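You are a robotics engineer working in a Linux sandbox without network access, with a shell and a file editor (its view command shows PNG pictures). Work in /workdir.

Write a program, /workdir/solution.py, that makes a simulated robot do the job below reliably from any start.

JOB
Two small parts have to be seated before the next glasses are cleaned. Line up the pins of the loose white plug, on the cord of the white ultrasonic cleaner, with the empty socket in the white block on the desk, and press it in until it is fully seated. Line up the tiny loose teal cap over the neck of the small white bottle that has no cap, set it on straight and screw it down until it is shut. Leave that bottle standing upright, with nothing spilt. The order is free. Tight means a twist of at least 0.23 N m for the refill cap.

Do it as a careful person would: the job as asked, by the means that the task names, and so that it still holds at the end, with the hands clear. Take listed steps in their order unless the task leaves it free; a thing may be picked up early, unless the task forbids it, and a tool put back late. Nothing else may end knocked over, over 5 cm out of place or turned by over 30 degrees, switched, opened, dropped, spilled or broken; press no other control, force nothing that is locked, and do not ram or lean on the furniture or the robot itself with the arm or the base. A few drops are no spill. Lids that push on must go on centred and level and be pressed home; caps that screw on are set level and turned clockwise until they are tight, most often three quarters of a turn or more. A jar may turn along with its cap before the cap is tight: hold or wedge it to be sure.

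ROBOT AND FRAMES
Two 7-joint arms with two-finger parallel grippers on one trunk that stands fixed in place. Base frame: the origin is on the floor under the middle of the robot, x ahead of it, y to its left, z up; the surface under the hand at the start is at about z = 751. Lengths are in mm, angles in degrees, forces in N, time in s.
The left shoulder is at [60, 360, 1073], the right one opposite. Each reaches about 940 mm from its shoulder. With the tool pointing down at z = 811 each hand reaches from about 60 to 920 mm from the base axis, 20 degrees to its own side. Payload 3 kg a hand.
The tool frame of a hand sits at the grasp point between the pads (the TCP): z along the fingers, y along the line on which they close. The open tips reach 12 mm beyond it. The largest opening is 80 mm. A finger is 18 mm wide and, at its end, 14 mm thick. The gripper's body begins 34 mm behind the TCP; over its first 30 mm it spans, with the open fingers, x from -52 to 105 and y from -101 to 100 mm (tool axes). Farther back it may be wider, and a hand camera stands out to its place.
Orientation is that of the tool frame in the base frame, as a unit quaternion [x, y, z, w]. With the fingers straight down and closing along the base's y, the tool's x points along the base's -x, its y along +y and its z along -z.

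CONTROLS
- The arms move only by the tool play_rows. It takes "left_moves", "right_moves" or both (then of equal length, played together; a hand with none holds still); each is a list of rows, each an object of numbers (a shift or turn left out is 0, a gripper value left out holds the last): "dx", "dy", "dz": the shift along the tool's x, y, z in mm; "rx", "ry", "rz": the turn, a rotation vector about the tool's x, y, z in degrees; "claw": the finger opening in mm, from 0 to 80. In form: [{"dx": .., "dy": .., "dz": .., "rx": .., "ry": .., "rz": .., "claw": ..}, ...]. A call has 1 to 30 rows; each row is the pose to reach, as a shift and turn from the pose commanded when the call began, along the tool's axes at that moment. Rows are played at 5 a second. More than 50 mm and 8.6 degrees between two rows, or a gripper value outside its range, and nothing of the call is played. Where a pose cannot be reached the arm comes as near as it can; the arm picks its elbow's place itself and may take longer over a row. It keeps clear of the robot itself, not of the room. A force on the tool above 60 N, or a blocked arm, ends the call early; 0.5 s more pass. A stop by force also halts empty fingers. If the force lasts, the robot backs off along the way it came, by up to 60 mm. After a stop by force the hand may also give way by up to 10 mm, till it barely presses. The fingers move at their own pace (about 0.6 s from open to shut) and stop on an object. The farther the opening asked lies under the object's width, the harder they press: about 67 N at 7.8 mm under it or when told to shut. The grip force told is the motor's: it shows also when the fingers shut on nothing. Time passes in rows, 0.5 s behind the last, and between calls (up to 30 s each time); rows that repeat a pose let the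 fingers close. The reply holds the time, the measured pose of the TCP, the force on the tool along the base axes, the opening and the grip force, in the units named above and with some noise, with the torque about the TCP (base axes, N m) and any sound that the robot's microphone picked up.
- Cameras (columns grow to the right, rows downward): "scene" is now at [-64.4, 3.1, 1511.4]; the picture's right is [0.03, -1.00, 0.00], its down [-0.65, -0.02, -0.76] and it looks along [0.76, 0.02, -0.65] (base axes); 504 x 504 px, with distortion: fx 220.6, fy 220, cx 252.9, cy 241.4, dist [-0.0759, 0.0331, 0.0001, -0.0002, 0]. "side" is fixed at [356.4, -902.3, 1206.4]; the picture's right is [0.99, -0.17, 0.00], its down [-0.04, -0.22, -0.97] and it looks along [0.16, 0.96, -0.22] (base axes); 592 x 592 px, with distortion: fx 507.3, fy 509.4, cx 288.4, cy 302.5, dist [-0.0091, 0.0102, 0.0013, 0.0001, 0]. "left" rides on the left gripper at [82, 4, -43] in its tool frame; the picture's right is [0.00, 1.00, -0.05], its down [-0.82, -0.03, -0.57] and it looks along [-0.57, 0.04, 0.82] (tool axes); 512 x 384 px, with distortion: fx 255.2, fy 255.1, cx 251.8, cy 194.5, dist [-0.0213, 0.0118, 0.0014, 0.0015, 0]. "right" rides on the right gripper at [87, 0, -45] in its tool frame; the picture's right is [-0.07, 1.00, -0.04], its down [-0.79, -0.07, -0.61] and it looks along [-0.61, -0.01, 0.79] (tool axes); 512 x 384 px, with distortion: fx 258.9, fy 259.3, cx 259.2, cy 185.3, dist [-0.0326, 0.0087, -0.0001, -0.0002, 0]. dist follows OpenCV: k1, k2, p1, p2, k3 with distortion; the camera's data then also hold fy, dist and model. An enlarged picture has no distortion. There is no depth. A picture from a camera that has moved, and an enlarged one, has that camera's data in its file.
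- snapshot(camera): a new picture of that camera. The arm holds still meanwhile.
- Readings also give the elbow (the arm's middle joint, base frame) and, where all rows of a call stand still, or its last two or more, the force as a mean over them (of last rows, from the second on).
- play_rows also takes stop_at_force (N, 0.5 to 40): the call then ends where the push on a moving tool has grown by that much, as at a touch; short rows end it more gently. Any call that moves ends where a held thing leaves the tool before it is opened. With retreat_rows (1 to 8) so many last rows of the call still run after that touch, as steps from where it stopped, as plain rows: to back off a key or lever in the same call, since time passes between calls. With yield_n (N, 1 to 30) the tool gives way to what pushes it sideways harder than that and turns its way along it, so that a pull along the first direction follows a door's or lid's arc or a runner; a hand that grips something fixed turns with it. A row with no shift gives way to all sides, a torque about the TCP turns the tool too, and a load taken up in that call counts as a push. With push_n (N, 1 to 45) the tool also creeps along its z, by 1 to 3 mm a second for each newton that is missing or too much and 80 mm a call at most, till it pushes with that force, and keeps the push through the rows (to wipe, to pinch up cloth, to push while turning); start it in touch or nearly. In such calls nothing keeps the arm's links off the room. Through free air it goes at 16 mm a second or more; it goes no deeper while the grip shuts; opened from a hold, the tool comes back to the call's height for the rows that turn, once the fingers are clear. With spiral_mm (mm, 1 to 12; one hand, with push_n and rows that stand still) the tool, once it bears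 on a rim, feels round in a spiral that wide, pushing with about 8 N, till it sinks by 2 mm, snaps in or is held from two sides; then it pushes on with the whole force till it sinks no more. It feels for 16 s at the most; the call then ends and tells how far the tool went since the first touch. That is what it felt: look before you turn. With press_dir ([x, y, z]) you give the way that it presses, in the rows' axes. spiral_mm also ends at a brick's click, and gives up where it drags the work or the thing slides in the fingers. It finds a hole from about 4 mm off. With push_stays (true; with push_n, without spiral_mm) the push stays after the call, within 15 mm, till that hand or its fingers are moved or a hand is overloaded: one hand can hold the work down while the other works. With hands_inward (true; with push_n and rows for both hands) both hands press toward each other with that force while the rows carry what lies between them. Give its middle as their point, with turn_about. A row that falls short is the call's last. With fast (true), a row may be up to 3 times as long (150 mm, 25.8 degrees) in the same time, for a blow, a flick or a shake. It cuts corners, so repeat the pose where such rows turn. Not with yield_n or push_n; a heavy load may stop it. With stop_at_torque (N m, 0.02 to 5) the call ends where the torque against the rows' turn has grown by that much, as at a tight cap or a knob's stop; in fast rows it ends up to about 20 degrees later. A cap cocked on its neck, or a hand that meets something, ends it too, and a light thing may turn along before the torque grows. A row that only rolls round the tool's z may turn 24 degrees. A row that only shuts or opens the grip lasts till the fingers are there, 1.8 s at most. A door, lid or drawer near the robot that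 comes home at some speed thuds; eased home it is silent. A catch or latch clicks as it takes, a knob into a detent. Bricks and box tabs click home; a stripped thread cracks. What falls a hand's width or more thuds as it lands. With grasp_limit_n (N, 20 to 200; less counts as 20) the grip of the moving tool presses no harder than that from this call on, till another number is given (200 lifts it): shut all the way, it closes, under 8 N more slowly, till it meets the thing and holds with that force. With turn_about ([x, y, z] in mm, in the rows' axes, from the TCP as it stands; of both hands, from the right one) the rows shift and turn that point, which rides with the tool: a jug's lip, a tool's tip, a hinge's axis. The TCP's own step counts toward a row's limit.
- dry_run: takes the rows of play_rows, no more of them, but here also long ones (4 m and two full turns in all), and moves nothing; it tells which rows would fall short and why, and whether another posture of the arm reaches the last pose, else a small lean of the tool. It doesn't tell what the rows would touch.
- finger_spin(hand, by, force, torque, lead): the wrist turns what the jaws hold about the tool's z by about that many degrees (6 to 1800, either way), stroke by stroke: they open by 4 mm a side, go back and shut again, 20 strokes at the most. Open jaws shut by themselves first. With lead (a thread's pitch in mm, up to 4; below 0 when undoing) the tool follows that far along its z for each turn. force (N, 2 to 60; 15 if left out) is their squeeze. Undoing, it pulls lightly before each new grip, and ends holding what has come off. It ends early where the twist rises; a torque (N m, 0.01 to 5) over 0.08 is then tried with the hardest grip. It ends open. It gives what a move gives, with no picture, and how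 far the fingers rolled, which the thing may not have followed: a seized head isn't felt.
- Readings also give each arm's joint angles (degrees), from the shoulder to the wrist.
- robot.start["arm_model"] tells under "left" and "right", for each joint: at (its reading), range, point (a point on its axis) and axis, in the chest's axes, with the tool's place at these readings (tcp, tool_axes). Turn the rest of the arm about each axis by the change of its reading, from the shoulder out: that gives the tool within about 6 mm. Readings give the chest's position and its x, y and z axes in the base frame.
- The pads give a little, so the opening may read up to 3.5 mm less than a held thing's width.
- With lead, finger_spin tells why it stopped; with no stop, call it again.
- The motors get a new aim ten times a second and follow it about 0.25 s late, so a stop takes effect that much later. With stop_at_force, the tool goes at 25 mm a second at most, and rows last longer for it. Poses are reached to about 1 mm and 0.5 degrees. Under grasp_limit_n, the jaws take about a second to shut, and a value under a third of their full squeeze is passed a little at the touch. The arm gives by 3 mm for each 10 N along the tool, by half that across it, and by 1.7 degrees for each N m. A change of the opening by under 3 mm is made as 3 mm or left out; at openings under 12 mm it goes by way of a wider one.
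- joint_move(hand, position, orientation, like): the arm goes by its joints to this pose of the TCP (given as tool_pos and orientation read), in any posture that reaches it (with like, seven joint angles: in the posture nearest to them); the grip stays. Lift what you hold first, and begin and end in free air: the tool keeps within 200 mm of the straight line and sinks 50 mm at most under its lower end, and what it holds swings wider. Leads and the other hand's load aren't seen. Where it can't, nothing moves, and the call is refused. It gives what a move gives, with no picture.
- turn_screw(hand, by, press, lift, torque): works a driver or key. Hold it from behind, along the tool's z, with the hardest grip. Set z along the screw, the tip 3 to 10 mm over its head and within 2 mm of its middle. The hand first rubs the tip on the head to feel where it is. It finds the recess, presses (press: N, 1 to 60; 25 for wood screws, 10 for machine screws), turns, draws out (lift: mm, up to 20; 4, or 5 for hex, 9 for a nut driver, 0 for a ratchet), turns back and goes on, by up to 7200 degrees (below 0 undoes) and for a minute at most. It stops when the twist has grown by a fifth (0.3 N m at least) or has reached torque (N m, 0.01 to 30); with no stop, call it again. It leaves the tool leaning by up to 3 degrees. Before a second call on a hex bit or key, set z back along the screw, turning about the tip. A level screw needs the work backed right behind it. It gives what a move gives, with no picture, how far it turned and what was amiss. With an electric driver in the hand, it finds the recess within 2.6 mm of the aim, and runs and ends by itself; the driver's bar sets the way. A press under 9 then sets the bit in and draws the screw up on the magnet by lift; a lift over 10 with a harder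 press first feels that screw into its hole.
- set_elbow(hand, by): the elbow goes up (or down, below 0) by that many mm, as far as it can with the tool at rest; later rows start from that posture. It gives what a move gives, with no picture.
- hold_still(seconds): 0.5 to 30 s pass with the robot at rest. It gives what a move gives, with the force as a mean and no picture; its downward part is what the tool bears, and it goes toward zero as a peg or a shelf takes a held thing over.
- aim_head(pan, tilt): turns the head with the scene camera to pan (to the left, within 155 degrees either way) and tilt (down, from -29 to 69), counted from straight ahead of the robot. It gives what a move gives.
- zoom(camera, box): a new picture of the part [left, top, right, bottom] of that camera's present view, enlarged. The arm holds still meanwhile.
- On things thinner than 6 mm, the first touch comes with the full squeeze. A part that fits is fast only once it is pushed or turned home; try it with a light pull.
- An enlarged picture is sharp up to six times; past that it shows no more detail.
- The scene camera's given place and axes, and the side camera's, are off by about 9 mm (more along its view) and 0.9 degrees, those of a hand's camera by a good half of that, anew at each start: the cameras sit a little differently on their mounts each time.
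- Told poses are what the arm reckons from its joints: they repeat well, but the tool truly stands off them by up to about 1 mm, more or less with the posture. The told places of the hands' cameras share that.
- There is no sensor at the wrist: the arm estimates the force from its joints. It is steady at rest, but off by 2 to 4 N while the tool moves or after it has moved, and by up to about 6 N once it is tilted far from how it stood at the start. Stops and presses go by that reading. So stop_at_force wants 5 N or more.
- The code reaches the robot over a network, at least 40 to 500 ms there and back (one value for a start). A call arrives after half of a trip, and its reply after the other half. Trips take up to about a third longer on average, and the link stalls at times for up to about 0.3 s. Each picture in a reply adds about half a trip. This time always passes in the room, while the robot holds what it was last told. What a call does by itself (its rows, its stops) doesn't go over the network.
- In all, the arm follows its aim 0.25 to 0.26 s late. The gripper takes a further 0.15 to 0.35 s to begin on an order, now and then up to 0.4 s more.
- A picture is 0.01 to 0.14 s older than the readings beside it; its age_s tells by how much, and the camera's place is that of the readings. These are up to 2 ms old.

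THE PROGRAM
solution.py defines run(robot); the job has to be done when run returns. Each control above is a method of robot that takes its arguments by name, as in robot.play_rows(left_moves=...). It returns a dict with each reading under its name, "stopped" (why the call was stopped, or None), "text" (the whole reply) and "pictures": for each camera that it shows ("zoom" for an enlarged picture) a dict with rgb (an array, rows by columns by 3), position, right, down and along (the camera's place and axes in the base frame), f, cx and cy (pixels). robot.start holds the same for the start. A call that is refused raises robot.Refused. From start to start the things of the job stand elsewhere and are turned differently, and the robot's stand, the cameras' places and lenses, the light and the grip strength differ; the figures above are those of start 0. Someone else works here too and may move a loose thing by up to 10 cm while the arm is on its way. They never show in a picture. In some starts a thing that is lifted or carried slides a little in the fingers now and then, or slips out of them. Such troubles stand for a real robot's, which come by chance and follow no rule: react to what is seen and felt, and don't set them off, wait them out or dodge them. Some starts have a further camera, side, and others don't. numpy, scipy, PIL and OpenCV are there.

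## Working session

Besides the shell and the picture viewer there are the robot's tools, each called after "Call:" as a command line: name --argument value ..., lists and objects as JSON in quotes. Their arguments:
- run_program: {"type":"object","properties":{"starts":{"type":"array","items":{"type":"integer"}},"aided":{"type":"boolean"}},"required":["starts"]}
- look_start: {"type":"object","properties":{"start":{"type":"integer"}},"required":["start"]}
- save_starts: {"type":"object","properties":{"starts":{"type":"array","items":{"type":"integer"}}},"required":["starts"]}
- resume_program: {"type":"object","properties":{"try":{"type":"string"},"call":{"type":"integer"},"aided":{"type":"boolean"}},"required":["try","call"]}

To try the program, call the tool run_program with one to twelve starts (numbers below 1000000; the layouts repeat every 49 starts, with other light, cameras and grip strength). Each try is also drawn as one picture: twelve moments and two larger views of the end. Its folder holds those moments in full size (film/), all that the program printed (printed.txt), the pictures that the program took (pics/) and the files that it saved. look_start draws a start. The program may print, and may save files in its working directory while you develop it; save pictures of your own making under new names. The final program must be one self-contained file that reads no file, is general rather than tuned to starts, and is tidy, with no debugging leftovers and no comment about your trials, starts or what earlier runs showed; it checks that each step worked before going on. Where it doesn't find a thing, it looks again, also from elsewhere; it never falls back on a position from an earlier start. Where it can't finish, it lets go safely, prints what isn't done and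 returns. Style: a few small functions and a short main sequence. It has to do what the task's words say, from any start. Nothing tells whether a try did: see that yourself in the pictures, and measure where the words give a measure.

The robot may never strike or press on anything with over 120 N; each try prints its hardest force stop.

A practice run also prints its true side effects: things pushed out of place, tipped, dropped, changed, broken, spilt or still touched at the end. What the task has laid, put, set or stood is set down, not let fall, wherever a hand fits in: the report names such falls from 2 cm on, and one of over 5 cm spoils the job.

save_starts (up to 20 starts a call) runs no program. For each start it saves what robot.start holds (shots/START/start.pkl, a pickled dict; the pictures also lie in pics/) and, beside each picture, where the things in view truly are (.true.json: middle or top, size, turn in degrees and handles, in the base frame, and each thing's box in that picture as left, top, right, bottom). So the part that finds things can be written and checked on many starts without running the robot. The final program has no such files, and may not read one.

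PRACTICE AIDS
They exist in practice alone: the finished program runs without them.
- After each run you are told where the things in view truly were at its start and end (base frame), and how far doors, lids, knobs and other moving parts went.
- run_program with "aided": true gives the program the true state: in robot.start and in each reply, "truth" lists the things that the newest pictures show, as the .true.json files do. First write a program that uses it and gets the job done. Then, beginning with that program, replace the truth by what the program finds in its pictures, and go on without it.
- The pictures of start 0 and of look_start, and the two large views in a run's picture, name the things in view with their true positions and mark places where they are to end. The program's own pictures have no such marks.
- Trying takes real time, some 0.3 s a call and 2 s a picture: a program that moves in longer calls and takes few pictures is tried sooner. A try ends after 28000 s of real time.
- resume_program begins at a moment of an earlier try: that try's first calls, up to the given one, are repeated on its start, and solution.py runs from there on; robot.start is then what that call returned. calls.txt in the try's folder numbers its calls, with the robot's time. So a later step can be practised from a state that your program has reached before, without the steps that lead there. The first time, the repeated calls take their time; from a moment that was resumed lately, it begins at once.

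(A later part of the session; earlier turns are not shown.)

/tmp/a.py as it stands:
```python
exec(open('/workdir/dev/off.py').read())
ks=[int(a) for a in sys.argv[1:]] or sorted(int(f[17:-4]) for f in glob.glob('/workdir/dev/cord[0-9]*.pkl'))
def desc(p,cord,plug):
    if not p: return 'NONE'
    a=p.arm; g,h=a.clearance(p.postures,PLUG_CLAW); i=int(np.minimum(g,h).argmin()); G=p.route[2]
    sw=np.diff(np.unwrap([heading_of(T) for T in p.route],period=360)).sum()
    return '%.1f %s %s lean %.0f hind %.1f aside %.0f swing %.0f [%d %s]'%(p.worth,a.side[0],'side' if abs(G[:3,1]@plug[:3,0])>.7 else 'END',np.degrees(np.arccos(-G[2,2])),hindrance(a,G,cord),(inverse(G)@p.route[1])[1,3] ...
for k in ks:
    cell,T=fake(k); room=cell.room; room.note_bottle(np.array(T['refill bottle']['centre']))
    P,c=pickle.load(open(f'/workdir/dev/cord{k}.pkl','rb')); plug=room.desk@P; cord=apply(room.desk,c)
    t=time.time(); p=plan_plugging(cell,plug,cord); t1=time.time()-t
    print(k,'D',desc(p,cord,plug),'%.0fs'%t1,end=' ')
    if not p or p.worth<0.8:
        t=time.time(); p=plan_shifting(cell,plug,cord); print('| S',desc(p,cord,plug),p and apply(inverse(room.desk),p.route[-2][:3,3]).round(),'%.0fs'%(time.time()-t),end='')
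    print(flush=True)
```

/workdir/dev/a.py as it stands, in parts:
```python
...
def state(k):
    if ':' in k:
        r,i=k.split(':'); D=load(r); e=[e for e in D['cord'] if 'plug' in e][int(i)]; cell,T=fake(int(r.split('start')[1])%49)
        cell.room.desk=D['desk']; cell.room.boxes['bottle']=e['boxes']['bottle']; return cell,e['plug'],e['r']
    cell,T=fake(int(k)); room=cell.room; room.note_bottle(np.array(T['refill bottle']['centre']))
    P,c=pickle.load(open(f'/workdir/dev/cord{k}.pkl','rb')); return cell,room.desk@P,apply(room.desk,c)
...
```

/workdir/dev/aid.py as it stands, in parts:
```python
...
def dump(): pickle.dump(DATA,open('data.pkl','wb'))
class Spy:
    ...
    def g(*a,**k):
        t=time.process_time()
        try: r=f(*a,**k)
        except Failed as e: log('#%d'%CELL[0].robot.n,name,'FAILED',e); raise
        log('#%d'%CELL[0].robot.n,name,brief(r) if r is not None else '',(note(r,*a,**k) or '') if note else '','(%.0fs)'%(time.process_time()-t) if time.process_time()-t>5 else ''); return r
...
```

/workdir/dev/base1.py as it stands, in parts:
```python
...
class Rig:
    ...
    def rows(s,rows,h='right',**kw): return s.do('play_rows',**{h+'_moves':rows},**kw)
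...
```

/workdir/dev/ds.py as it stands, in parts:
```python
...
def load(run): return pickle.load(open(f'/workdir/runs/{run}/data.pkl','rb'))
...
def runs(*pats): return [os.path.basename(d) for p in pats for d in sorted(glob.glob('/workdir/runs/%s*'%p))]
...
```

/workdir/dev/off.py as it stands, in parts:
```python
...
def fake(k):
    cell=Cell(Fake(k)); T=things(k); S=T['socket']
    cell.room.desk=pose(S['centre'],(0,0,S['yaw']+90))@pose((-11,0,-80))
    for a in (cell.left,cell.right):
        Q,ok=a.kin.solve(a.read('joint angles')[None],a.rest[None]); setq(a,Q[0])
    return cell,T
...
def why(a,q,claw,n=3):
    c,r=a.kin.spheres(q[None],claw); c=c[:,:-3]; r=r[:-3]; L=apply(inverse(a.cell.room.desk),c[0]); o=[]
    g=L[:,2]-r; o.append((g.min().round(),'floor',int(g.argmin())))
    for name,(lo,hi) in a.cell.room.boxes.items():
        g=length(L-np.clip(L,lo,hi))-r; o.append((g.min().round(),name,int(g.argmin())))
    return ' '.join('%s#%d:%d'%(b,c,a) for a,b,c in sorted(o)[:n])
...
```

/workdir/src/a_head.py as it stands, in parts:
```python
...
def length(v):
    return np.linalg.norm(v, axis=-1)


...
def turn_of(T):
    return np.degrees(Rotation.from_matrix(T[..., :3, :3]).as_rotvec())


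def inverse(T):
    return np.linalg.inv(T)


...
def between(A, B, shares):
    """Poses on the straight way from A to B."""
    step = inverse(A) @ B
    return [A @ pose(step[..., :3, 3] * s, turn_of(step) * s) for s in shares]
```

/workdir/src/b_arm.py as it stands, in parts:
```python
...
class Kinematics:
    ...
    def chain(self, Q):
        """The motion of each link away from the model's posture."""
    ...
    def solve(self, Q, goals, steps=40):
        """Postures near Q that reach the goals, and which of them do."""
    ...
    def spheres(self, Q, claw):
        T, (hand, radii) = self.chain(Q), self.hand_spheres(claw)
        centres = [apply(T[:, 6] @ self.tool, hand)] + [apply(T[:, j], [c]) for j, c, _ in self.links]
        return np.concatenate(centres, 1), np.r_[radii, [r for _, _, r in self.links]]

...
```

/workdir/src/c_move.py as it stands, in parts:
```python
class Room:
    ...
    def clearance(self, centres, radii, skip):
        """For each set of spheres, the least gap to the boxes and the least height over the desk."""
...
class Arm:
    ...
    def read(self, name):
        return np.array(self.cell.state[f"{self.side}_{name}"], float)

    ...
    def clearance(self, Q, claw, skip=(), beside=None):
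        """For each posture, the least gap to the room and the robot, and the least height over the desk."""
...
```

```bash
cd /workdir && grep -h "leant\|lean " runs/0[3-7]*/long.txt | cut -c1-330 | head -20; grep -l "leant" runs/0[3-7]*/long.txt; grep -B3 -m1 "hardest press" runs/069_start282/long.txt | cut -c1-260; cat > /tmp/x.py <<'E'
__name__='x'
exec(open('/workdir/dev/a.py').read())
import re
cell,plug,cord=state('075_start373:0')
for q in ([52,71,-49,80,140,6,94],[28,65,-17,65,114,-10,95],[13,69,10,55,99,-22,88]): print(why(cell.right,np.array(q,float),37,4))
print(len(cell.right.kin.hand)+2)
# least forearm clearance in all logged postures of runs 070-075
for r in runs('070','071','075'):
    D=load(r); cell.room.desk=D['desk']; cell.room.boxes['bottle']=D['cord'][0]['boxes']['bottle']; out=[]
    for arm in cell.arms:
        Q=[];N=[]
        for l in open(f'/workdir/runs/{r}/long.txt'):
            m=re.search(r'#(\d+) \S+ (\w) \S+ (\[.*?\]).* gap (\S+) \S+ \[(.*?)\]',l)
            if m and m[2]==arm.side[0]: Q.append(np.array(m[5].split(),float)); N.append(m[1])
        c,rad=arm.kin.spheres(np.array(Q),40); g,h=cell.room.clearance(c[:,24:-3],rad[24:-3],()); i=np.minimum(g,h).argmin(); out.append('#'+N[i]+' %.0f %.0f'%(g[i],h[i])+' '+why(arm,Q[i],40,2))
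    print(r,out)
E
python /tmp/x.py
```

```text
   #564 play_ l 1021.2 [464.9, 94.9, 858.5] F [-1.9, 1.4, 4.2] Tz 0.35 0.35 gap 24.4 20.7 [  6.  34.  45. 119. -60.  87. -20.] {'push_n': 6} ['the left forearm leant on something, up to 16 N']
   #565 play_ l 1023.6 [465.1, 94.8, 858.5] F [2.1, 0.9, 2.9] Tz 0.36 0.3 gap 40.3 0.1 [  6.  34.  45. 119. -60.  87. -20.]  ['the left forearm leant on something, up to 14 N']
   #642 play_ r 995.8 [788.5, -131.2, 824.3] F [-4.7, 3.2, 0.5] Tz 0.04 0.16 gap 37.6 48.7 [ 39.  61. -14.  75. 109. -14.  94.] {'push_n': 15, 'spiral_mm': 5} ['the right tool went since the first touch: [7.6, 0.8, 0.0]', 'the right forearm leant on something, up to 43 N', 'hardest press of base, trunk or arm so far: 41 N', 'sto
   #643 play_ r 996.6 [788.2, -131.2, 824.3] F [-4.7, 3.6, 0.1] Tz 0.05 0.11 gap 37.6 48.9 [ 38.  61. -14.  75. 108. -15.  94.] {'stop_at_force': 15} ['the right forearm leant on something, up to 52 N', 'hardest press of base, trunk or arm so far: 49 N', 'stopped in row 1 (right hand): the arm was blocked (forearm on something o
   #644 play_ r 998.1 [788.5, -131.2, 824.4] F [-3.3, 0.1, -2.9] Tz 0.02 0.04 gap 51.6 0.0 [ 39.  61. -14.  75. 109. -14.  94.]  ['the right forearm leant on something, up to 49 N', 'hardest press of base, trunk or arm so far: 49 N']
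   #645 play_ r 999.9 [737.3, -130.5, 870.2] F [-2.0, -1.3, -2.4] Tz 0.12 0.04 gap 51.6 0.1 [ 57.  52. -33.  92. 122.  -6.  92.]  ['the right forearm leant on something, up to 27 N', 'hardest press of base, trunk or arm so far: 49 N']
   #256 play_ l 456.7 [485.9, 7.8, 857.3] F [1.8, 1.5, -1.8] Tz 0.15 0.27 gap 39.8 0.1 [ 15.  55.  46.  85. -50. 108.  -8.]  ['the left forearm leant on something, up to 7 N']
   #262 play_ l 468.9 [485.3, 8.7, 857.4] F [2.2, 3.7, 5.8] Tz 0.22 0.17 gap 25.0 18.7 [ 14.  55.  46.  86. -50. 108.  -7.] {'push_n': 6} ['the left forearm leant on something, up to 4 N']
   #263 play_ l 470.9 [485.6, 8.6, 857.5] F [1.9, 2.2, -2.7] Tz 0.24 0.13 gap 39.8 0.1 [ 14.  55.  46.  86. -50. 108.  -8.]  ['the left forearm leant on something, up to 4 N']
   #126 play_ r 183.5 [868.1, -246.2, 838.9] F [-3.8, -8.5, -0.9] Tz -0.03 -0.13 gap 36.2 44.2 [ 13.  69.  10.  55.  99. -22.  88.] {'push_n': 15, 'spiral_mm': 5} ['the right tool went since the first touch: [12.0, -0.4, -0.7]', 'the right forearm leant on something, up to 50 N', 'hardest press of base, trunk or arm so far: 47 N
   #127 play_ r 184.3 [867.8, -246.1, 838.8] F [4.4, -6.6, -1.9] Tz -0.06 -0.12 gap 36.2 44.1 [ 13.  69.  10.  55.  99. -22.  88.] {'stop_at_force': 15} ['the right forearm leant on something, up to 71 N', 'hardest press of base, trunk or arm so far: 66 N', 'stopped in row 1 (right hand): the arm was blocked (forearm on somethin
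   #128 play_ r 185.9 [868.5, -245.3, 838.3] F [-0.4, -0.9, -2.7] Tz -0.04 0.08 gap 52.1 0.0 [ 14.  69.   9.  56.  99. -22.  89.]  ['the right forearm leant on something, up to 53 N', 'hardest press of base, trunk or arm so far: 66 N']
   #129 play_ r 187.4 [833.9, -243.6, 864.5] F [-0.5, -1.0, -2.3] Tz -0.02 0.11 gap 52.1 0.0 [ 37.  60. -27.  75. 122.  -6.  94.]  ['the right forearm leant on something, up to 7 N', 'hardest press of base, trunk or arm so far: 66 N']
runs/054_start206/long.txt
runs/069_start282/long.txt
runs/071_start314/long.txt
runs/075_start373/long.txt
  near 986.2 [769.6, -132.2, 824.6] F [-3.5, 0.7, -1.9] gap 37.7 ([784.0, -132.0, 820.0], -88.0, 89) ([825.0, -130.0, 819.0], -86.0, 90)
   #641 play_ r 988.7 [780.5, -131.7, 824.3] F [-4.6, 0.2, -2.9] Tz 0.12 0.01 gap 37.7 48.4 [ 46.  60. -24.  79. 118.  -7.  92.] {'stop_at_force': 8} ["stopped in row 9 (right hand): the force on the tool changed by as much as was asked; the commanded pose now
  touch 16.3 988.7 [780.5, -131.7, 824.3] F [-4.6, 0.2, -2.9] gap 37.7 ([795.0, -131.0, 819.0], -88.0, 88)
   #642 play_ r 995.8 [788.5, -131.2, 824.3] F [-4.7, 3.2, 0.5] Tz 0.04 0.16 gap 37.6 48.7 [ 39.  61. -14.  75. 109. -14.  94.] {'push_n': 15, 'spiral_mm': 5} ['the right tool went since the first touch: [7.6, 0.8, 0.0]', 'the right forearm leant on something,
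shelf end#22:57 floor#18:63 shelf#30:63 block#22:71
shelf end#30:16 shelf#30:17 block#1:34 floor#20:71
shelf end#30:-2 shelf#30:-1 block#1:25 floor#20:65
29
070_start294 ['#324 44 115 bottle#1:31 left things#27:44', '#199 13 110 shelf#30:13 shelf end#30:13']
070_start295 ['#380 26 113 left things#27:26 bottle#1:31', '#114 28 84 cleaner#25:28 floor#1:29']
070_start297 ['#334 16 120 shelf#28:16 bottle#0:41', '#204 16 85 bottle#27:39 floor#18:51']
070_start298 ['#276 63 135 bottle#1:26 cleaner#11:59', '#142 15 167 lamp#27:15 shelf end#24:20']
070_start303 ['#311 46 41 floor#18:12 bottle#1:28', '#167 30 208 shelf end#11:25 lamp#28:52']
070_start307 ['#1043 16 140 cleaner#19:16 shelf#28:16', '#273 111 13 floor#18:10 block#0:42']
070_start309 ['#293 18 43 floor#18:14 cleaner#28:18', '#157 22 212 shelf end#11:12 shelf#11:22']
070_start311 ['#118 27 119 cleaner#11:23 shelf#28:27', '#183 33 94 floor#1:32 cleaner#2:43']
071_start307 ['#2516 23 172 shelf#28:23 cleaner#18:31', '#1671 5 214 shelf#24:5 shelf end#17:23']
071_start312 ['#427 42 44 floor#20:14 bottle#1:18', '#135 16 151 lamp#28:16 block#11:85']
071_start314 ['#285 50 131 bottle#1:27 cleaner#17:78', '#111 107 9 floor#20:7 bottle#2:96']
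071_start319 ['#330 23 184 shelf#28:23 shelf end#28:32', '#130 15 132 lamp#28:15 floor#22:70']
071_start322 ['#761 60 132 bottle#0:24 floor#20:88', '#426 3 189 shelf end#26:3 shelf#26:8']
071_start326 ['#668 53 179 shelf#28:53 cleaner#19:60', '#384 9 207 shelf end#26:9 shelf#26:31']
071_start331 ['#124 27 169 shelf#30:27 shelf end#30:48', '#201 25 105 shelf end#30:25 shelf#30:26']
071_start337 ['#264 38 90 floor#1:21 bottle#11:49', '#126 30 168 lamp#28:30 block#2:82']
075_start356 ['#611 23 178 shelf#28:23 cleaner#18:36', '#406 4 152 shelf end#25:4 shelf#26:22']
075_start365 ['#433 47 44 floor#18:15 bottle#0:25', '#237 6 70 shelf leg#22:5 shelf end#27:6']
075_start366 ['#666 13 113 left things#27:13 bottle#1:30', '#474 98 11 floor#30:11 block#1:52']
075_start367 ['#381 38 36 floor#18:6 bottle#0:29', '#242 10 167 shelf end#26:10 shelf#26:24']
075_start369 ['#282 60 141 bottle#1:29 floor#18:97', '#134 8 181 shelf end#24:8 lamp#27:18']
075_start370 ['#345 14 182 shelf#28:14 cleaner#18:37', '#129 26 162 shelf end#26:26 shelf#26:37']
075_start371 ['#1079 16 200 shelf#24:16 cleaner#22:34', '#142 7 180 shelf end#28:7 shelf#28:27']
075_start372 ['#332 23 114 cleaner#25:23 bottle#0:34', '#139 167 38 floor#18:25 shelf end#22:91']
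075_start373 ['#233 29 47 floor#18:17 bottle#1:28', '#126 -2 109 shelf end#30:-2 shelf#30:-1']
075_start374 ['#295 60 136 bottle#0:24 floor#18:91', '#100 26 189 shelf end#11:26 shelf#26:28']
```

```bash
cd /workdir && cat > dev/drift.py <<'E'
__name__='x'
exec(open('/workdir/dev/a.py').read())
import re
cell,T=fake(0); rows=[]
for r in runs('06','07'):
    for arm in cell.arms:
        prev=None
        if not os.path.exists(f'/workdir/runs/{r}/long.txt'): continue
        for l in open(f'/workdir/runs/{r}/long.txt'):
            m=re.search(r'#(\d+) (\S+) (\w) (\S+) (\[.*?\]).* gap (\S+) \S+ \[(.*?)\]',l)
            if m and m[3]==arm.side[0]:
                q=np.array(m[7].split(),float); t=float(m[4])
                if prev is not None and m[2]=='play_': rows.append((arm.side,prev,q,r,int(m[1]),'push_n' in l,'stop_at' in l))
                prev=q
out=[]
for arm in cell.arms:
    R=[x for x in rows if x[0]==arm.side]; A=np.array([x[1] for x in R]); B=np.array([x[2] for x in R]); k=arm.kin
    TA,TB=(k.chain(X)[:,6]@k.tool for X in (A,B)); Q=A
    for G in between(TA,TB,np.linspace(0,1,9)[1:]): Q,ok=k.solve(Q,G,5)
    for i,x in enumerate(R): out.append((*x,Q[i],length((TB[i]-TA[i])[:3,3]),length(turn_of(inverse(TA[i])@TB[i]))))
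pickle.dump(out,open('/tmp/drift.pkl','wb'))
d=np.array([length(o[2]-o[7]) for o in out]); print(len(d),np.percentile(d,(50,90,99)))
np.set_printoptions(precision=0)
for i in [i for i in np.argsort(-d) if out[i][8]<45 and out[i][9]<12][:45]:
    o=out[i]; print(o[0][0],o[3],o[4],o[1].astype(int),(o[2]-o[7]).round().astype(int),'%.0fmm %.0f°'%o[8:10],'P'*o[5]+'S'*o[6])
E
python dev/drift.py
```

```text
9400 [0.17 0.81 3.09]
r 070_start309 182 [ 55  86 -59  66 150   2 101] [-1 -1  1 -2  6 -1 -8] 30mm 3° 
r 075_start373 125 [ 36  65 -27  70 120  -5  97] [-2  0  3 -2  3 -2 -6] 19mm 1° S
r 063_start262 205 [ 45  81 -43  55 136  -5  98] [-2  0  3 -3  3 -2 -6] 17mm 1° S
r 063_start262 201 [ 52  78 -47  67 136   0 101] [-2 -1  3 -2  3 -2 -6] 23mm 2° 
r 069_start282 637 [ 71  72 -55  92 154  10  89] [-2 -1  2 -1  3 -2 -5] 26mm 10° 
r 075_start373 123 [ 52  71 -49  80 140   6  94] [-3 -1  4 -1  2 -2 -5] 22mm 5° 
r 075_start366 476 [  40   94  -57   44    2   -2 -113] [-1  1  0 -6  1  1  0] 15mm 1° P
r 075_start366 477 [  33   97  -56   31    2    4 -114] [-1 -1  1 -2 -5  0  3] 13mm 1° S
r 071_start331 201 [ 70  78 -57  86 145   9 102] [-1 -2  2 -1  2 -1 -4] 22mm 1° S
r 075_start373 124 [ 37  65 -29  72 118  -4 101] [-2 -1  2 -1  2 -1 -4] 12mm 1° 
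r 075_start366 293 [  29   64    2   54   -2   62 -167] [ 2  0 -3  0  3  0 -1] 2mm 7° 
r 075_start369 120 [  15   72    4   60   -6   11 -180] [ 1  0 -1  0  3  0 -2] 17mm 2° 
r 071_start322 563 [ 56  75 -38  58  30  43 -77] [ 1  1 -2  0  3  1 -1] 3mm 0° 
r 071_start307 2333 [ -42   81   55  107  -61   -4 -196] [ 0  1  0 -1 -3  1  2] 17mm 1° S
r 070_start309 185 [ 35  84 -34  41 133 -14  94] [ 0  0  0  1 -2  0  2] 22mm 1° P
l 075_start371 1468 [19 50 10 93  7 26 70] [-1  0  2  0 -2  0  1] 25mm 2° 
r 075_start366 467 [  29   64    0   54   -1   62 -152] [ 1  0 -2  0  2  0 -1] 16mm 4° 
r 069_start277 338 [ 34  87 -48  44 138  -6  99] [-1  0  2 -1  0 -1 -1] 13mm 2° S
r 075_start365 126 [   6   46   26  111  -39    9 -179] [ 1  0 -1  0  2  0 -1] 24mm 1° 
r 071_start314 103 [ -26   63   34  112  -66  -27 -184] [-1  1  1  0  1  1 -2] 5mm 1° 
l 062_start282 208 [ -8  58  46 100 -36  36 -46] [-1  1  1  0 -2  1  1] 12mm 1° 
r 071_start307 103 [-12  64  47  81 -51  50  12] [-1  1  1  0 -2  1  1] 7mm 1° 
r 069_start282 270 [  39   36  -14  108   13   38 -130] [ 1  0 -1  0  1  0 -1] 39mm 8° 
r 075_start366 478 [  35   95  -54   35   -3    2 -110] [ 0  0  0 -2 -1  0  1] 5mm 1° 
r 071_start331 178 [  49   36  -25  116   53   32 -160] [ 1  0 -1  0  1  1 -1] 9mm 1° 
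r 075_start373 116 [ 25  45  -6  97  41  32 -88] [ 1  0 -1  0  1  0 -1] 17mm 1° 
r 069_start282 249 [  50   41  -28  105   30   49 -142] [ 1  0 -1  0  1  0 -1] 4mm 1° 
r 071_start326 402 [ 36  59 -34  78  35  58 -86] [ 1  1 -1  0  1  0 -1] 23mm 1° 
r 068_start263 103 [ 61  29 -26 122 -42  10 118] [-1  0  1  0 -1  0  1] 0mm 0° 
r 070_start309 164 [ 46  56 -31  80  45  47 -69] [ 1  0 -1  0  1  1 -1] 11mm 2° 
l 071_start314 326 [  6  60  45  76 -22 106  27] [-1  1  1  0 -1  0  1] 13mm 2° 
r 070_start294 182 [  44   42  -15  104   15   35 -128] [ 1  0 -1  0  1  0 -1] 11mm 2° 
r 069_start269 184 [ 40  52 -13  80  11  50 -72] [ 1  0 -1  0  1  0 -1] 36mm 2° 
r 071_start307 1323 [ 49  45 -30 104  61  29  97] [ 1  0 -1  0  1  1  0] 32mm 0° S
r 070_start311 183 [  52   58  -26   89   43   20 -194] [ 1  0 -1  0  1  0 -1] 8mm 1° 
r 063_start262 188 [  33   50   -6   89    0   28 -162] [ 1  0 -1  0  1  0 -1] 34mm 1° S
r 071_start314 116 [ -23   67   34  107  -65  -26 -185] [-1  0  1  0  1  1 -1] 13mm 1° 
r 075_start371 1789 [  -5   17   46  146 -147   35  -29] [-1  0  1  0  0  0 -1] 5mm 1° 
r 071_start326 309 [  38   54  -33   81   32   55 -122] [ 1  0 -1  0  1  0  0] 14mm 1° 
r 069_start282 642 [ 46  60 -24  79 118  -7  92] [ 0  0  0  0 -1  0  1] 10mm 2° P
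r 075_start372 121 [ -25   59   51  116 -146   18  -86] [-1  1  1  0  1  0 -1] 25mm 1° 
r 075_start356 106 [-11  64  47  80 -51  51  13] [-1  1  1  0 -1  0  0] 8mm 0° 
r 070_start311 180 [  55   53  -28   94   44   20 -195] [-1  0  1  0 -1  0  1] 35mm 1° S
r 075_start371 1750 [ -20   23   59  147 -144   39  -37] [-1  1  1  0  0  0 -1] 9mm 1° 
r 071_start307 1248 [ 48  45 -31 104  59  32  95] [ 1  0 -1  0  1  1  0] 30mm 2° S
```

```bash
cd /workdir && ls && ls src dev && wc -l src/*.py && cat src/a_head.py src/b_arm.py src/c_move.py
```

```text
dev
good_059.py
pics
runs
shots
solution.py
src
src_bak_045
src_bak_052
src_bak_056
src_bak_058
src_bak_062
src_bak_070
src_bak_075
start0
dev:
a.py
aid.py
allc.py
base0.py
base1.py
cord0.pkl
cord1.pkl
cord13.pkl
cord17.pkl
cord18.pkl
cord20.pkl
cord22.pkl
cord23.pkl
cord28.pkl
cord3.pkl
cord32.pkl
cord33.pkl
cord34.pkl
cord35.pkl
cord36.pkl
cord37.pkl
cord38.pkl
cord39.pkl
cord4.pkl
cord40.pkl
cord42.pkl
cord43.pkl
cord44.pkl
cord45.pkl
cord46.pkl
cord48.pkl
cord8.pkl
cord9.pkl
cords.py
drift.py
ds.py
ed.py
ih.py
kin0.py
last.py
layout.py
mk.sh
mkr.sh
mont.py
off.py
ov.py
pa.sh
pic.py
pics.py
pinch.py
plot.py
rod.py
rod2.py
rod3.py
rod4.py
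rod5.py
rod6.py
rod8.py
rod9.py
s2.sh
s3.py
s4.py
sp.py
sum.py
t1.py
t10.py
t11.py
t12.py
t13.py
t14.py
t2.py
t3.py
t4.py
t5.py
t6.py
t7.py
t8.py
t9.py
t_cap.py
t_help.py
t_hook.py
t_plug.py
t_two.py
tc.py
tidy.sh
tops.py
truth.py
v.py
w.py
x_lib.py

src:
a_head.py
b_arm.py
c_move.py
d_view.py
e_fit.py
f_find.py
g_cap.py
h_plug.py
i_plugging.py
j_main.py
   89 src/a_head.py
   64 src/b_arm.py
  298 src/c_move.py
   82 src/d_view.py
   96 src/e_fit.py
  192 src/f_find.py
  185 src/g_cap.py
  208 src/h_plug.py
  169 src/i_plugging.py
   23 src/j_main.py
 1406 total
"""Screw the cap on the refill bottle and plug in the ultrasonic cleaner.

Lengths are in mm and angles in degrees; a pose is a 4 x 4 matrix in the base frame.
"""
import contextlib
import itertools
from collections import namedtuple

import cv2
import numpy as np
from scipy import ndimage
from scipy.optimize import least_squares
from scipy.spatial.distance import cdist
from scipy.spatial.transform import Rotation
from scipy.stats import binom

UP = np.array([0.0, 0.0, 1.0])
TEAL, WHITE = (-1, 1, 0), (1, 1, -1)
PLUG_WIDTH, PLUG_CLAW, CORD_WIDTH, CORD_CLAW = 38, 52, 6.5, 32
CORD_OUTLET, CORD_LENGTH = (-165, 292, 16), 380
SWING_SPOTS = (-180, 55, 0), (-195, 100, 0), (-240, 110, 0)
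RNG = np.random.default_rng(0)
SEEDS = np.array([(-a, 20, a, 110, b, 40, c) for a in (-40, 0, 40) for b in (-90, 0, 90) for c in (-130, 40)], float)

Plan = namedtuple("Plan", "worth arm route postures")
Fit = namedtuple("Fit", "share place")


class Failed(Exception):
    """A step could not be done."""


# ---------------------------------------------------------------- geometry

def unit(v):
    return v / np.maximum(np.linalg.norm(v, axis=-1, keepdims=True), 1e-9)


def length(v):
    return np.linalg.norm(v, axis=-1)


def pose(place=(0, 0, 0), turn=(0, 0, 0)):
    """Pose (or a stack of poses) from a place and a rotation vector."""
    place, turn = np.broadcast_arrays(np.asarray(place, float), np.asarray(turn, float))
    T = np.tile(np.eye(4), place.shape[:-1] + (1, 1))
    T[..., :3, :3] = Rotation.from_rotvec(np.radians(turn)).as_matrix()
    T[..., :3, 3] = place
    return T


def turn_of(T):
    return np.degrees(Rotation.from_matrix(T[..., :3, :3]).as_rotvec())


def inverse(T):
    return np.linalg.inv(T)


def apply(T, points):
    points = np.asarray(points, float)
    if points.ndim == 1:
        return T[..., :3, :3] @ points + T[..., :3, 3]
    return points @ np.swapaxes(T[..., :3, :3], -1, -2) + T[..., None, :3, 3]


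def shifted(T, by):
    return pose(by) @ T


def tool_pose(place, heading, lean=0.0):
    """Fingers down with the camera towards heading, then the fingers swung that way by lean."""
    return pose(place, (0, 0, heading)) @ pose(turn=(0, -lean, 0)) @ pose(turn=(180, 0, 0))


def bearing(v):
    return np.degrees(np.arctan2(v[1], v[0]))


def heading_of(tool):
    return bearing(np.cross(UP, tool[:3, 1]))


def between(A, B, shares):
    """Poses on the straight way from A to B."""
    step = inverse(A) @ B
    return [A @ pose(step[..., :3, 3] * s, turn_of(step) * s) for s in shares]


# ---------------------------------------------------------------- arm model and planning

class Kinematics:
    """One arm as a chain of joints, wrapped in spheres. Works on stacks of postures."""

    def __init__(self, model, chest, camera):
        self.zero = np.array(model["at"])
        self.low, self.high = np.array(model["range"]).T
        self.low[3] = 35  # keeps the elbow short of its full stretch
        self.points = np.array(model["point"]) + chest
        self.axes = unit(np.array(model["axis"]))
        self.cross = np.cross(np.eye(3), self.axes[:, None])
        self.tool = pose(np.array(model["tcp"]) + chest, turn_of(np.array(model["tool_axes"]).T))
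        shoulder, elbow, wrist = self.points[[1, 3, 4]]
        back = self.axes[4] * np.sign(self.axes[4] @ (elbow - wrist))
        forearm = ((0, 0, 58), (0, 65, 62), (70, 88, 42), (130, 80, 42), (190, 40, 62), (250, 0, 65), (320, 0, 68))
        self.links = [(4, wrist + b * back + s * self.axes[5], r) for b, s, r in forearm] + [
            (2, elbow, 95), (2, (shoulder + elbow) / 2, 90),
            (0, shoulder, 125), (0, shoulder - 140 * UP, 90), (0, shoulder - 280 * UP, 105)]
        self.hand = np.array(
            [(0, y, -53, 21) for y in np.linspace(-82, 82, 9)] + [(0, y, -80, 30) for y in np.linspace(-75, 75, 7)]
            + [(-38, y, z, 18) for y in (-12, 12) for z in (-54, -72)]
            + [(*apply(camera, (0, 0, -15)), 22), (60, 0, -78, 16)]
            + [(0, 88, -105, 16), (0, 0, -128, 50), (0, -62, -122, 32), (0, 0, -190, 56), (0, 0, -245, 56)])

    def chain(self, Q):
        """The motion of each link away from the model's posture."""
        a = np.radians(Q - self.zero)[..., None, None]
        R = np.eye(3) + np.sin(a) * self.cross + (1 - np.cos(a)) * (self.cross @ self.cross)
        T = np.tile(np.eye(4), Q.shape + (1, 1))
        T[..., :3, :3] = R
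        T[..., :3, 3] = self.points - np.einsum("bjkl,jl->bjk", R, self.points)
        for j in range(1, 7):
            T[:, j] = T[:, j - 1] @ T[:, j]
        return T

    def solve(self, Q, goals, steps=40):
        """Postures near Q that reach the goals, and which of them do."""
        for _ in range(steps):
            T = self.chain(Q)
            tool = T[:, 6] @ self.tool
            miss = np.c_[(goals[..., :3, 3] - tool[:, :3, 3]) / 300,
                         np.radians(turn_of(goals[..., :3, :3] @ tool[:, :3, :3].swapaxes(1, 2)))]
            axes = np.einsum("bjkl,jl->bjk", T[..., :3, :3], self.axes)
            points = np.einsum("bjkl,jl->bjk", T[..., :3, :3], self.points) + T[..., :3, 3]
            J = np.concatenate([np.cross(axes, tool[:, None, :3, 3] - points) / 300, axes], 2)
            step = np.degrees(J @ np.linalg.solve(J.swapaxes(1, 2) @ J + 1e-3 * np.eye(6), miss[..., None]))[..., 0]
            Q = np.clip(Q + step / np.maximum(1, length(step) / 40)[:, None], self.low + 2, self.high - 2)
        return Q, length(miss) < 2e-3

    def hand_spheres(self, claw):
        """Centres and radii in the tool frame. The fingertips are left out, as they go among the things."""
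        hand = np.array([(0, claw / 2 + 14, -22, 13), (0, -claw / 2 - 14, -22, 13), *self.hand])
        return hand[:, :3], hand[:, 3]

    def spheres(self, Q, claw):
        T, (hand, radii) = self.chain(Q), self.hand_spheres(claw)
        centres = [apply(T[:, 6] @ self.tool, hand)] + [apply(T[:, j], [c]) for j, c, _ in self.links]
        return np.concatenate(centres, 1), np.r_[radii, [r for _, _, r in self.links]]

    def slack(self, Q):
        return np.minimum(Q - self.low, self.high - Q).min(-1)


class Room:
    """Boxes that the arms keep clear of, in the desk frame.

    That frame lies on the desk under the socket's holes, with x into the socket and y to the left.
    """

    def __init__(self):
        self.desk = None
        self.boxes = {
            "shelf": [(-80, 95, 250), (235, 1000, 320)], "shelf end": [(-80, 68, 234), (235, 95, 320)],
            "shelf leg": [(50, 68, 0), (200, 105, 250)], "block": [(0, -54, 0), (70, 54, 128)],
            "cleaner": [(-252, 290, 0), (-122, 500, 100)], "glasses": [(-52, 229, 0), (-22, 365, 44)],
            "temples": [(-40, 240, 0), (115, 380, 42)],
            "lamp": [(-80, -240, 285), (240, -60, 460)], "monitor": [(70, 400, 320), (170, 1030, 680)],
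            "jug": [(-530, 615, 0), (-245, 940, 150)], "left things": [(-300, 545, 0), (235, 1200, 130)],
            "back": [(130, -400, 0), (400, 1200, 250)], "wall": [(240, -900, 0), (400, 1500, 1500)],
            "side wall": [(-1500, -900, 0), (400, -720, 1500)]}

    def at(self, *point):
        return apply(self.desk, point)

    def at_block(self, points):
        x, y, _ = apply(inverse(self.desk), points).T
        return (x > -5) & (y < 85)

    def note_bottle(self, foot):
        """The bottle is kept as its axis; clearance() adds its radius."""
        x, y, _ = apply(inverse(self.desk), foot)
        self.boxes["bottle"] = [(x, y, 0), (x, y, 90)]

    def clearance(self, centres, radii, skip):
        """For each set of spheres, the least gap to the boxes and the least height over the desk."""
        local = apply(inverse(self.desk), centres).astype(np.float32).T.copy()
        gaps = np.inf
        for name, box in self.boxes.items():
            if name not in skip:
                gap = np.sqrt(sum((v - v.clip(low, high)) ** 2 for v, low, high in zip(local, *np.float32(box))))
                gaps = np.minimum(gaps, gap - 23 * (name == "bottle"))
        return (gaps.T - radii).min(1), (local[2].T - radii).min(1)

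    def hides(self, target, eye):
        line = np.linspace(target + unit(eye - target), eye, 100)[None]
        return self.clearance(line, 0, skip=("glasses", "temples", "jug"))[0][0] <= 0


class Arm:
    """One arm: its readings, its moves and the choice of its postures."""

    def __init__(self, cell, side):
        self.cell, self.side, self.width = cell, side, np.inf
        self.mount = inverse(self.tool) @ cell.lenses[side].pose
        self.kin = Kinematics(cell.state["arm_model"][side], cell.state["chest position"], self.mount)
        self.rest = tool_pose((400, 480 if side == "left" else -480, 1200), 180)

    def read(self, name):
        return np.array(self.cell.state[f"{self.side}_{name}"], float)

    @property
    def tool(self):
        return pose(self.read("tool_pos"), Rotation.from_quat(self.read("orientation")).as_rotvec(degrees=True))

    @property
    def other(self):
        return self.cell.right if self.side == "left" else self.cell.left

    def play(self, steps, claw=None, **options):
        """Play steps given in the tool frame; tells why the call was stopped, if it was."""
        rows = [dict(zip(("dx", "dy", "dz", "rx", "ry", "rz"), map(float, (*T[:3, 3], *turn_of(T))))) for T in steps]
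        if claw is not None:
            rows = [dict(row, claw=float(claw)) for row in rows]
        return self.cell.do("play_rows", **{f"{self.side}_moves": rows}, **options)["stopped"]

    def move(self, goal, pace=40, **options):
        """Go straight to the goal. The last row is short, so that the arm settles exactly."""
        step = inverse(self.tool) @ goal
        way, turn = length(step[:3, 3]), length(turn_of(step))
        count = int(max(way / pace, turn / 8)) + 1
        if count > 28:
            return self.move(between(self.tool, goal, [0.5])[0], pace, **options) or self.move(goal, pace, **options)
        last = 1 / max(way / 2.5, turn / 1.2, 1)
        shares = [*np.linspace(0, 1 - last, count + 1)[1:], 1] if last < 0.5 else [1]
        return self.play(between(np.eye(4), step, shares), **options)

    def settle(self, goal):
        """Go to the goal and take out what error is left."""
        self.move(goal, 20)
        for _ in range(3):
            step = inverse(self.tool) @ goal
            if max(length(step[:3, 3]), length(turn_of(step))) < 0.3:
                break
            self.play([step @ pose((0, 0, -2.5))] * 2 + [step])

    def grip(self, claw, force=200):
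        self.width = np.inf
        self.play([np.eye(4)], claw, grasp_limit_n=force)

    def clearance(self, Q, claw, skip=(), beside=None):
        """For each posture, the least gap to the room and the robot, and the least height over the desk."""
        centres, radii = self.kin.spheres(Q, claw)
        gap, height = self.cell.room.clearance(centres[:, :-3], radii[:-3], skip)
        beside = self.other.read("joint angles") if beside is None else beside
        others, sizes = self.other.kin.spheres(beside[None], 60)
        apart = (cdist(centres.reshape(-1, 3), others[0]) - sizes).min(1).reshape(len(Q), -1)
        own = length(centres[:, :-8, None] - centres[:, None, -4:]) - radii[:-8, None] - radii[-4:]
        return np.minimum(gap, np.minimum((apart - radii).min(1), own.min((1, 2)))), height

    def hand_gaps(self, routes, claw, floor=0, skip=()):
        """For each route (a list of poses), the least gap that the hand alone has at its poses."""
        centres, radii = self.kin.hand_spheres(claw)
        gap, height = self.cell.room.clearance(apply(np.reshape(routes, (-1, 4, 4)), centres), radii, skip)
        return np.minimum(gap, height - floor).reshape(len(routes), -1).min(1)

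    def choose(self, routes, claw, merit=0.0, margin=25, least=0, floor=0, skip=(), beside=None, seeds=SEEDS):
        """Of several routes the best that the arm can follow clear of everything, or None.

        The other arm stands in the posture beside, else as it is now.
        """
        if not routes:
            return None
        routes, now, gap = np.array(routes), self.read("joint angles"), self.hand_gaps(routes, claw, floor, skip)
        merit = RNG.normal(merit, self.cell.variety, len(routes))
        promise = np.where(gap > least, merit + 2 * np.minimum(gap / margin, 1), -np.inf)
        order, best = np.argsort(-promise)[:min(900, (gap > least).sum())], None
        for batch in (order[k:k + 30] for k in range(0, len(order), 30)):
            if best and best.worth > promise[batch[0]] + 0.3:
                break
            index = np.repeat(batch, len(seeds) + 1)
            Q = np.tile([now, *seeds], (len(batch), 1))[:, None]
            ease = np.full(len(Q), np.inf)
            for step in range(4 * routes.shape[1] - 3):
                goals, = between(routes[index, step // 4], routes[index, (step + 3) // 4], [step % 4 / 4])
                postures, keep = self.kin.solve(Q[:, -1], goals, 5 if step else 20)
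                gap_now, height = self.clearance(postures, claw, skip, beside)
                gap_now = np.minimum(gap_now, height - floor)
                ease = np.minimum(ease, 2 * np.minimum(gap_now / margin, 1) + np.minimum(self.kin.slack(postures) / 20, 1))
                keep &= gap_now > least
                Q, index, ease = np.concatenate([Q, postures[:, None]], 1)[keep], index[keep], ease[keep]
                if not len(Q):
                    break
            worth = ease + merit[index] - length(Q[:, 1, :5:2]) / 400 - length(Q[:, 1] - now) / 600
            best = best_plan([best] + [Plan(w, self, routes[i], q[1::4]) for w, i, q in zip(worth, index, Q)])
        return best

    def rate(self, ways):
        """For chains of postures: their cost, the way covered along each, and how far it stays within safe gaps."""
        Q = ways.reshape(-1, 7)
        gap, height = np.reshape(self.clearance(Q, self.read("finger_gap")), (2, len(ways), -1))
        places = (self.kin.chain(Q)[:, 6] @ self.kin.tool)[:, :3, 3].reshape(len(ways), -1, 3)
        strides = length(np.gradient(places, axis=1)) + 2 * length(np.gradient(ways, axis=1))
        risk = 60 * np.maximum(0, 1 - gap / 90) ** 3 + 30 * np.maximum(0, 1 - height / 160) ** 2
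        run, gap = strides.cumsum(1), np.minimum(gap, height)
        needed = np.minimum(gap[:, :1] + run / 12, gap[:, -1:] + (run[:, -1:] - run) / 12).clip(max=45) - 10
        return (strides * (1 + risk)).sum(1), run, (gap - needed).min(1)

    def way_to(self, goal):
        """Postures that lead to the goal in short stages, well clear of things and high over the desk."""
        curve = binom.pmf(range(5), 4, np.linspace(0, 1, 60)[:, None])
        best = np.linspace(self.read("joint angles"), goal, 5)
        for spread in (0, 35, 50, 70):
            middle = best
            while spread > 4:
                knots = np.tile(best, (32, 1, 1))
                knots[1:, 1:4] = RNG.normal(middle[1:4], spread, (31, 3, 7)).clip(self.kin.low + 5, self.kin.high - 5)
                cost, _, safety = self.rate(curve @ knots)
                knots = knots[np.argsort(cost - 100 * np.minimum(safety, 0))]
                best, middle, spread = knots[0], knots[:6].mean(0), spread * 0.8
            cost, run, safety = (value[0] for value in self.rate(curve @ best[None]))
            if safety > 0 and (spread or cost < 1.3 * run[-1]):
                stops = np.linspace(0, run[-1], int(run[-1] / 220) + 2)[1:]
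                return (curve @ best)[np.searchsorted(run, stops)]
        raise Failed("the arm has no clear way")

    def travel(self, goal):
        """Go to a posture by the joints."""
        for Q in self.way_to(goal):
            T = self.kin.chain(Q[None])[0, 6] @ self.kin.tool
            if self.cell.do("joint_move", hand=self.side, position=T[:3, 3].tolist(), like=Q.tolist(),
                            orientation=Rotation.from_matrix(T[:3, :3]).as_quat().tolist())["stopped"]:
                raise Failed("the arm met something on its way")

    def park(self):
        if length((self.tool - self.rest)[:3, 3]) > 20:
            self.travel(sure(self.choose([[self.rest]], 80)).postures[0])

    def view(self, target, reach):
        """An enlarged picture of what lies within reach of the target."""
        return self.cell.zoom(self.side, self.tool @ self.mount, target, reach)

    def aim(self, target, side, slope, distance, rolls=range(-180, 180, 30)):
        """Point the camera at the target from about that side, slope and distance; tells whether it could."""
        for back, drop, swing in itertools.product((0, 50, 110, 190), (0, 12, -12), (0, 20, -20)):
            camera = pose(target, (side + swing + 90) * UP) @ pose(turn=(drop - slope - 90, 0, 0))
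            camera = camera @ pose((0, 0, -distance - back))
            if not self.cell.room.hides(target, camera[:3, 3]):
                routes = [[camera @ pose(turn=roll * UP) @ inverse(self.mount)] for roll in rolls]
                plan = self.choose(routes, 80, margin=80, least=45, floor=65)
                if plan:
                    self.travel(plan.postures[0])
                    return True
        return False

    def approach(self, goal):
        """Go to the goal gently; on meeting something, go back."""
        start = self.tool
        if self.move(goal, 5, stop_at_force=12):
            self.move(start, 15)
            raise Failed("the hand met something on its way")
        self.settle(goal)

    def holds(self):
        return abs(self.read("finger_gap") - self.width) < 5

    def take(self, width, force=200):
        self.grip(0, force)
        self.width = width
        if not self.holds():
            raise Failed("the fingers missed what they should take")

    def carry(self, way):
        for goal in way:
            if self.move(goal, 15) or not self.holds():
                raise Failed("what the hand carried slipped out or got caught")

    def put_down(self, way):
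        """Carry what is held along the way, the last leg of it only till it touches."""
        self.carry(way[:-1])
        self.move(way[-1], 5, stop_at_force=7)

    def press(self, direction, force, **options):
        self.play([np.eye(4)] * 12, push_n=force, press_dir=(direction @ self.tool[:3, :3]).tolist(), **options)

    def withdraw(self, claw, way):
        """Let go and draw back along the fingers, as far as there is room for it."""
        self.grip(claw)
        ways = np.linspace(20, way, 5)
        routes = [[self.tool, self.tool @ pose(-back * UP)] for back in ways]
        plan = self.choose(routes, claw, ways / 50, margin=10, least=-30, floor=-30, skip=["bottle"], seeds=())
        self.move((plan.route if plan else routes[0])[1], 15)


def best_plan(plans):
    return max(filter(None, plans), key=lambda plan: plan.worth, default=None)


def sure(plan):
    if plan is None:
        raise Failed("no arm can get there")
    return plan


def begin(plans):
    """Bring an arm to the start of the best of the plans."""
    plan = sure(best_plan(plans))
    plan.arm.other.park()
    plan.arm.travel(plan.postures[0])
    return plan


class Cell:
    """The robot with its newest readings, and the room."""

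    def __init__(self, robot):
        self.robot, self.state, self.room, self.sounds = robot, dict(robot.start), Room(), ""
        self.variety = 0.0  # grows with each new try of a step, so that other plans get their turn
        self.lenses = {name: View(picture) for name, picture in robot.start["pictures"].items()}
        self.corrections = {name: np.eye(4) for name in self.lenses}
        self.arms = self.left, self.right = Arm(self, "left"), Arm(self, "right")

    def do(self, control, **arguments):
        try:
            reply = getattr(self.robot, control)(**arguments)
        except self.robot.Refused as refusal:
            raise Failed(f"{control} was refused: {refusal}") from None
        self.state.update(reply)
        self.sounds += "".join(line for line in reply["text"].splitlines() if line.startswith("heard"))
        return reply

    def park(self):
        for arm in self.arms:
            arm.park()

    def turn_head(self, pan, tilt):
        self.do("aim_head", pan=pan, tilt=tilt)
        self.lenses["scene"] = View(self.do("snapshot", camera="scene")["pictures"]["scene"])

    def view(self, target, reach):
        """An enlarged picture from the head of what lies within reach of the target."""
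        return self.zoom("scene", self.lenses["scene"].pose, target, reach)

    def zoom(self, camera, place, target, reach):
        lens = self.lenses[camera]
        x, y, depth = apply(inverse(place @ self.corrections[camera]), target)
        half = lens.size * min(0.5, reach * lens.focal / depth / lens.size[1])
        middle = np.clip(lens.middle + lens.focal * np.array([x, y]) / depth, half, lens.size - half)
        box = [int(v) for v in (*(middle - half), *(middle + half))]
        return View(self.do("zoom", camera=camera, box=box)["pictures"]["zoom"], self.corrections[camera])
```

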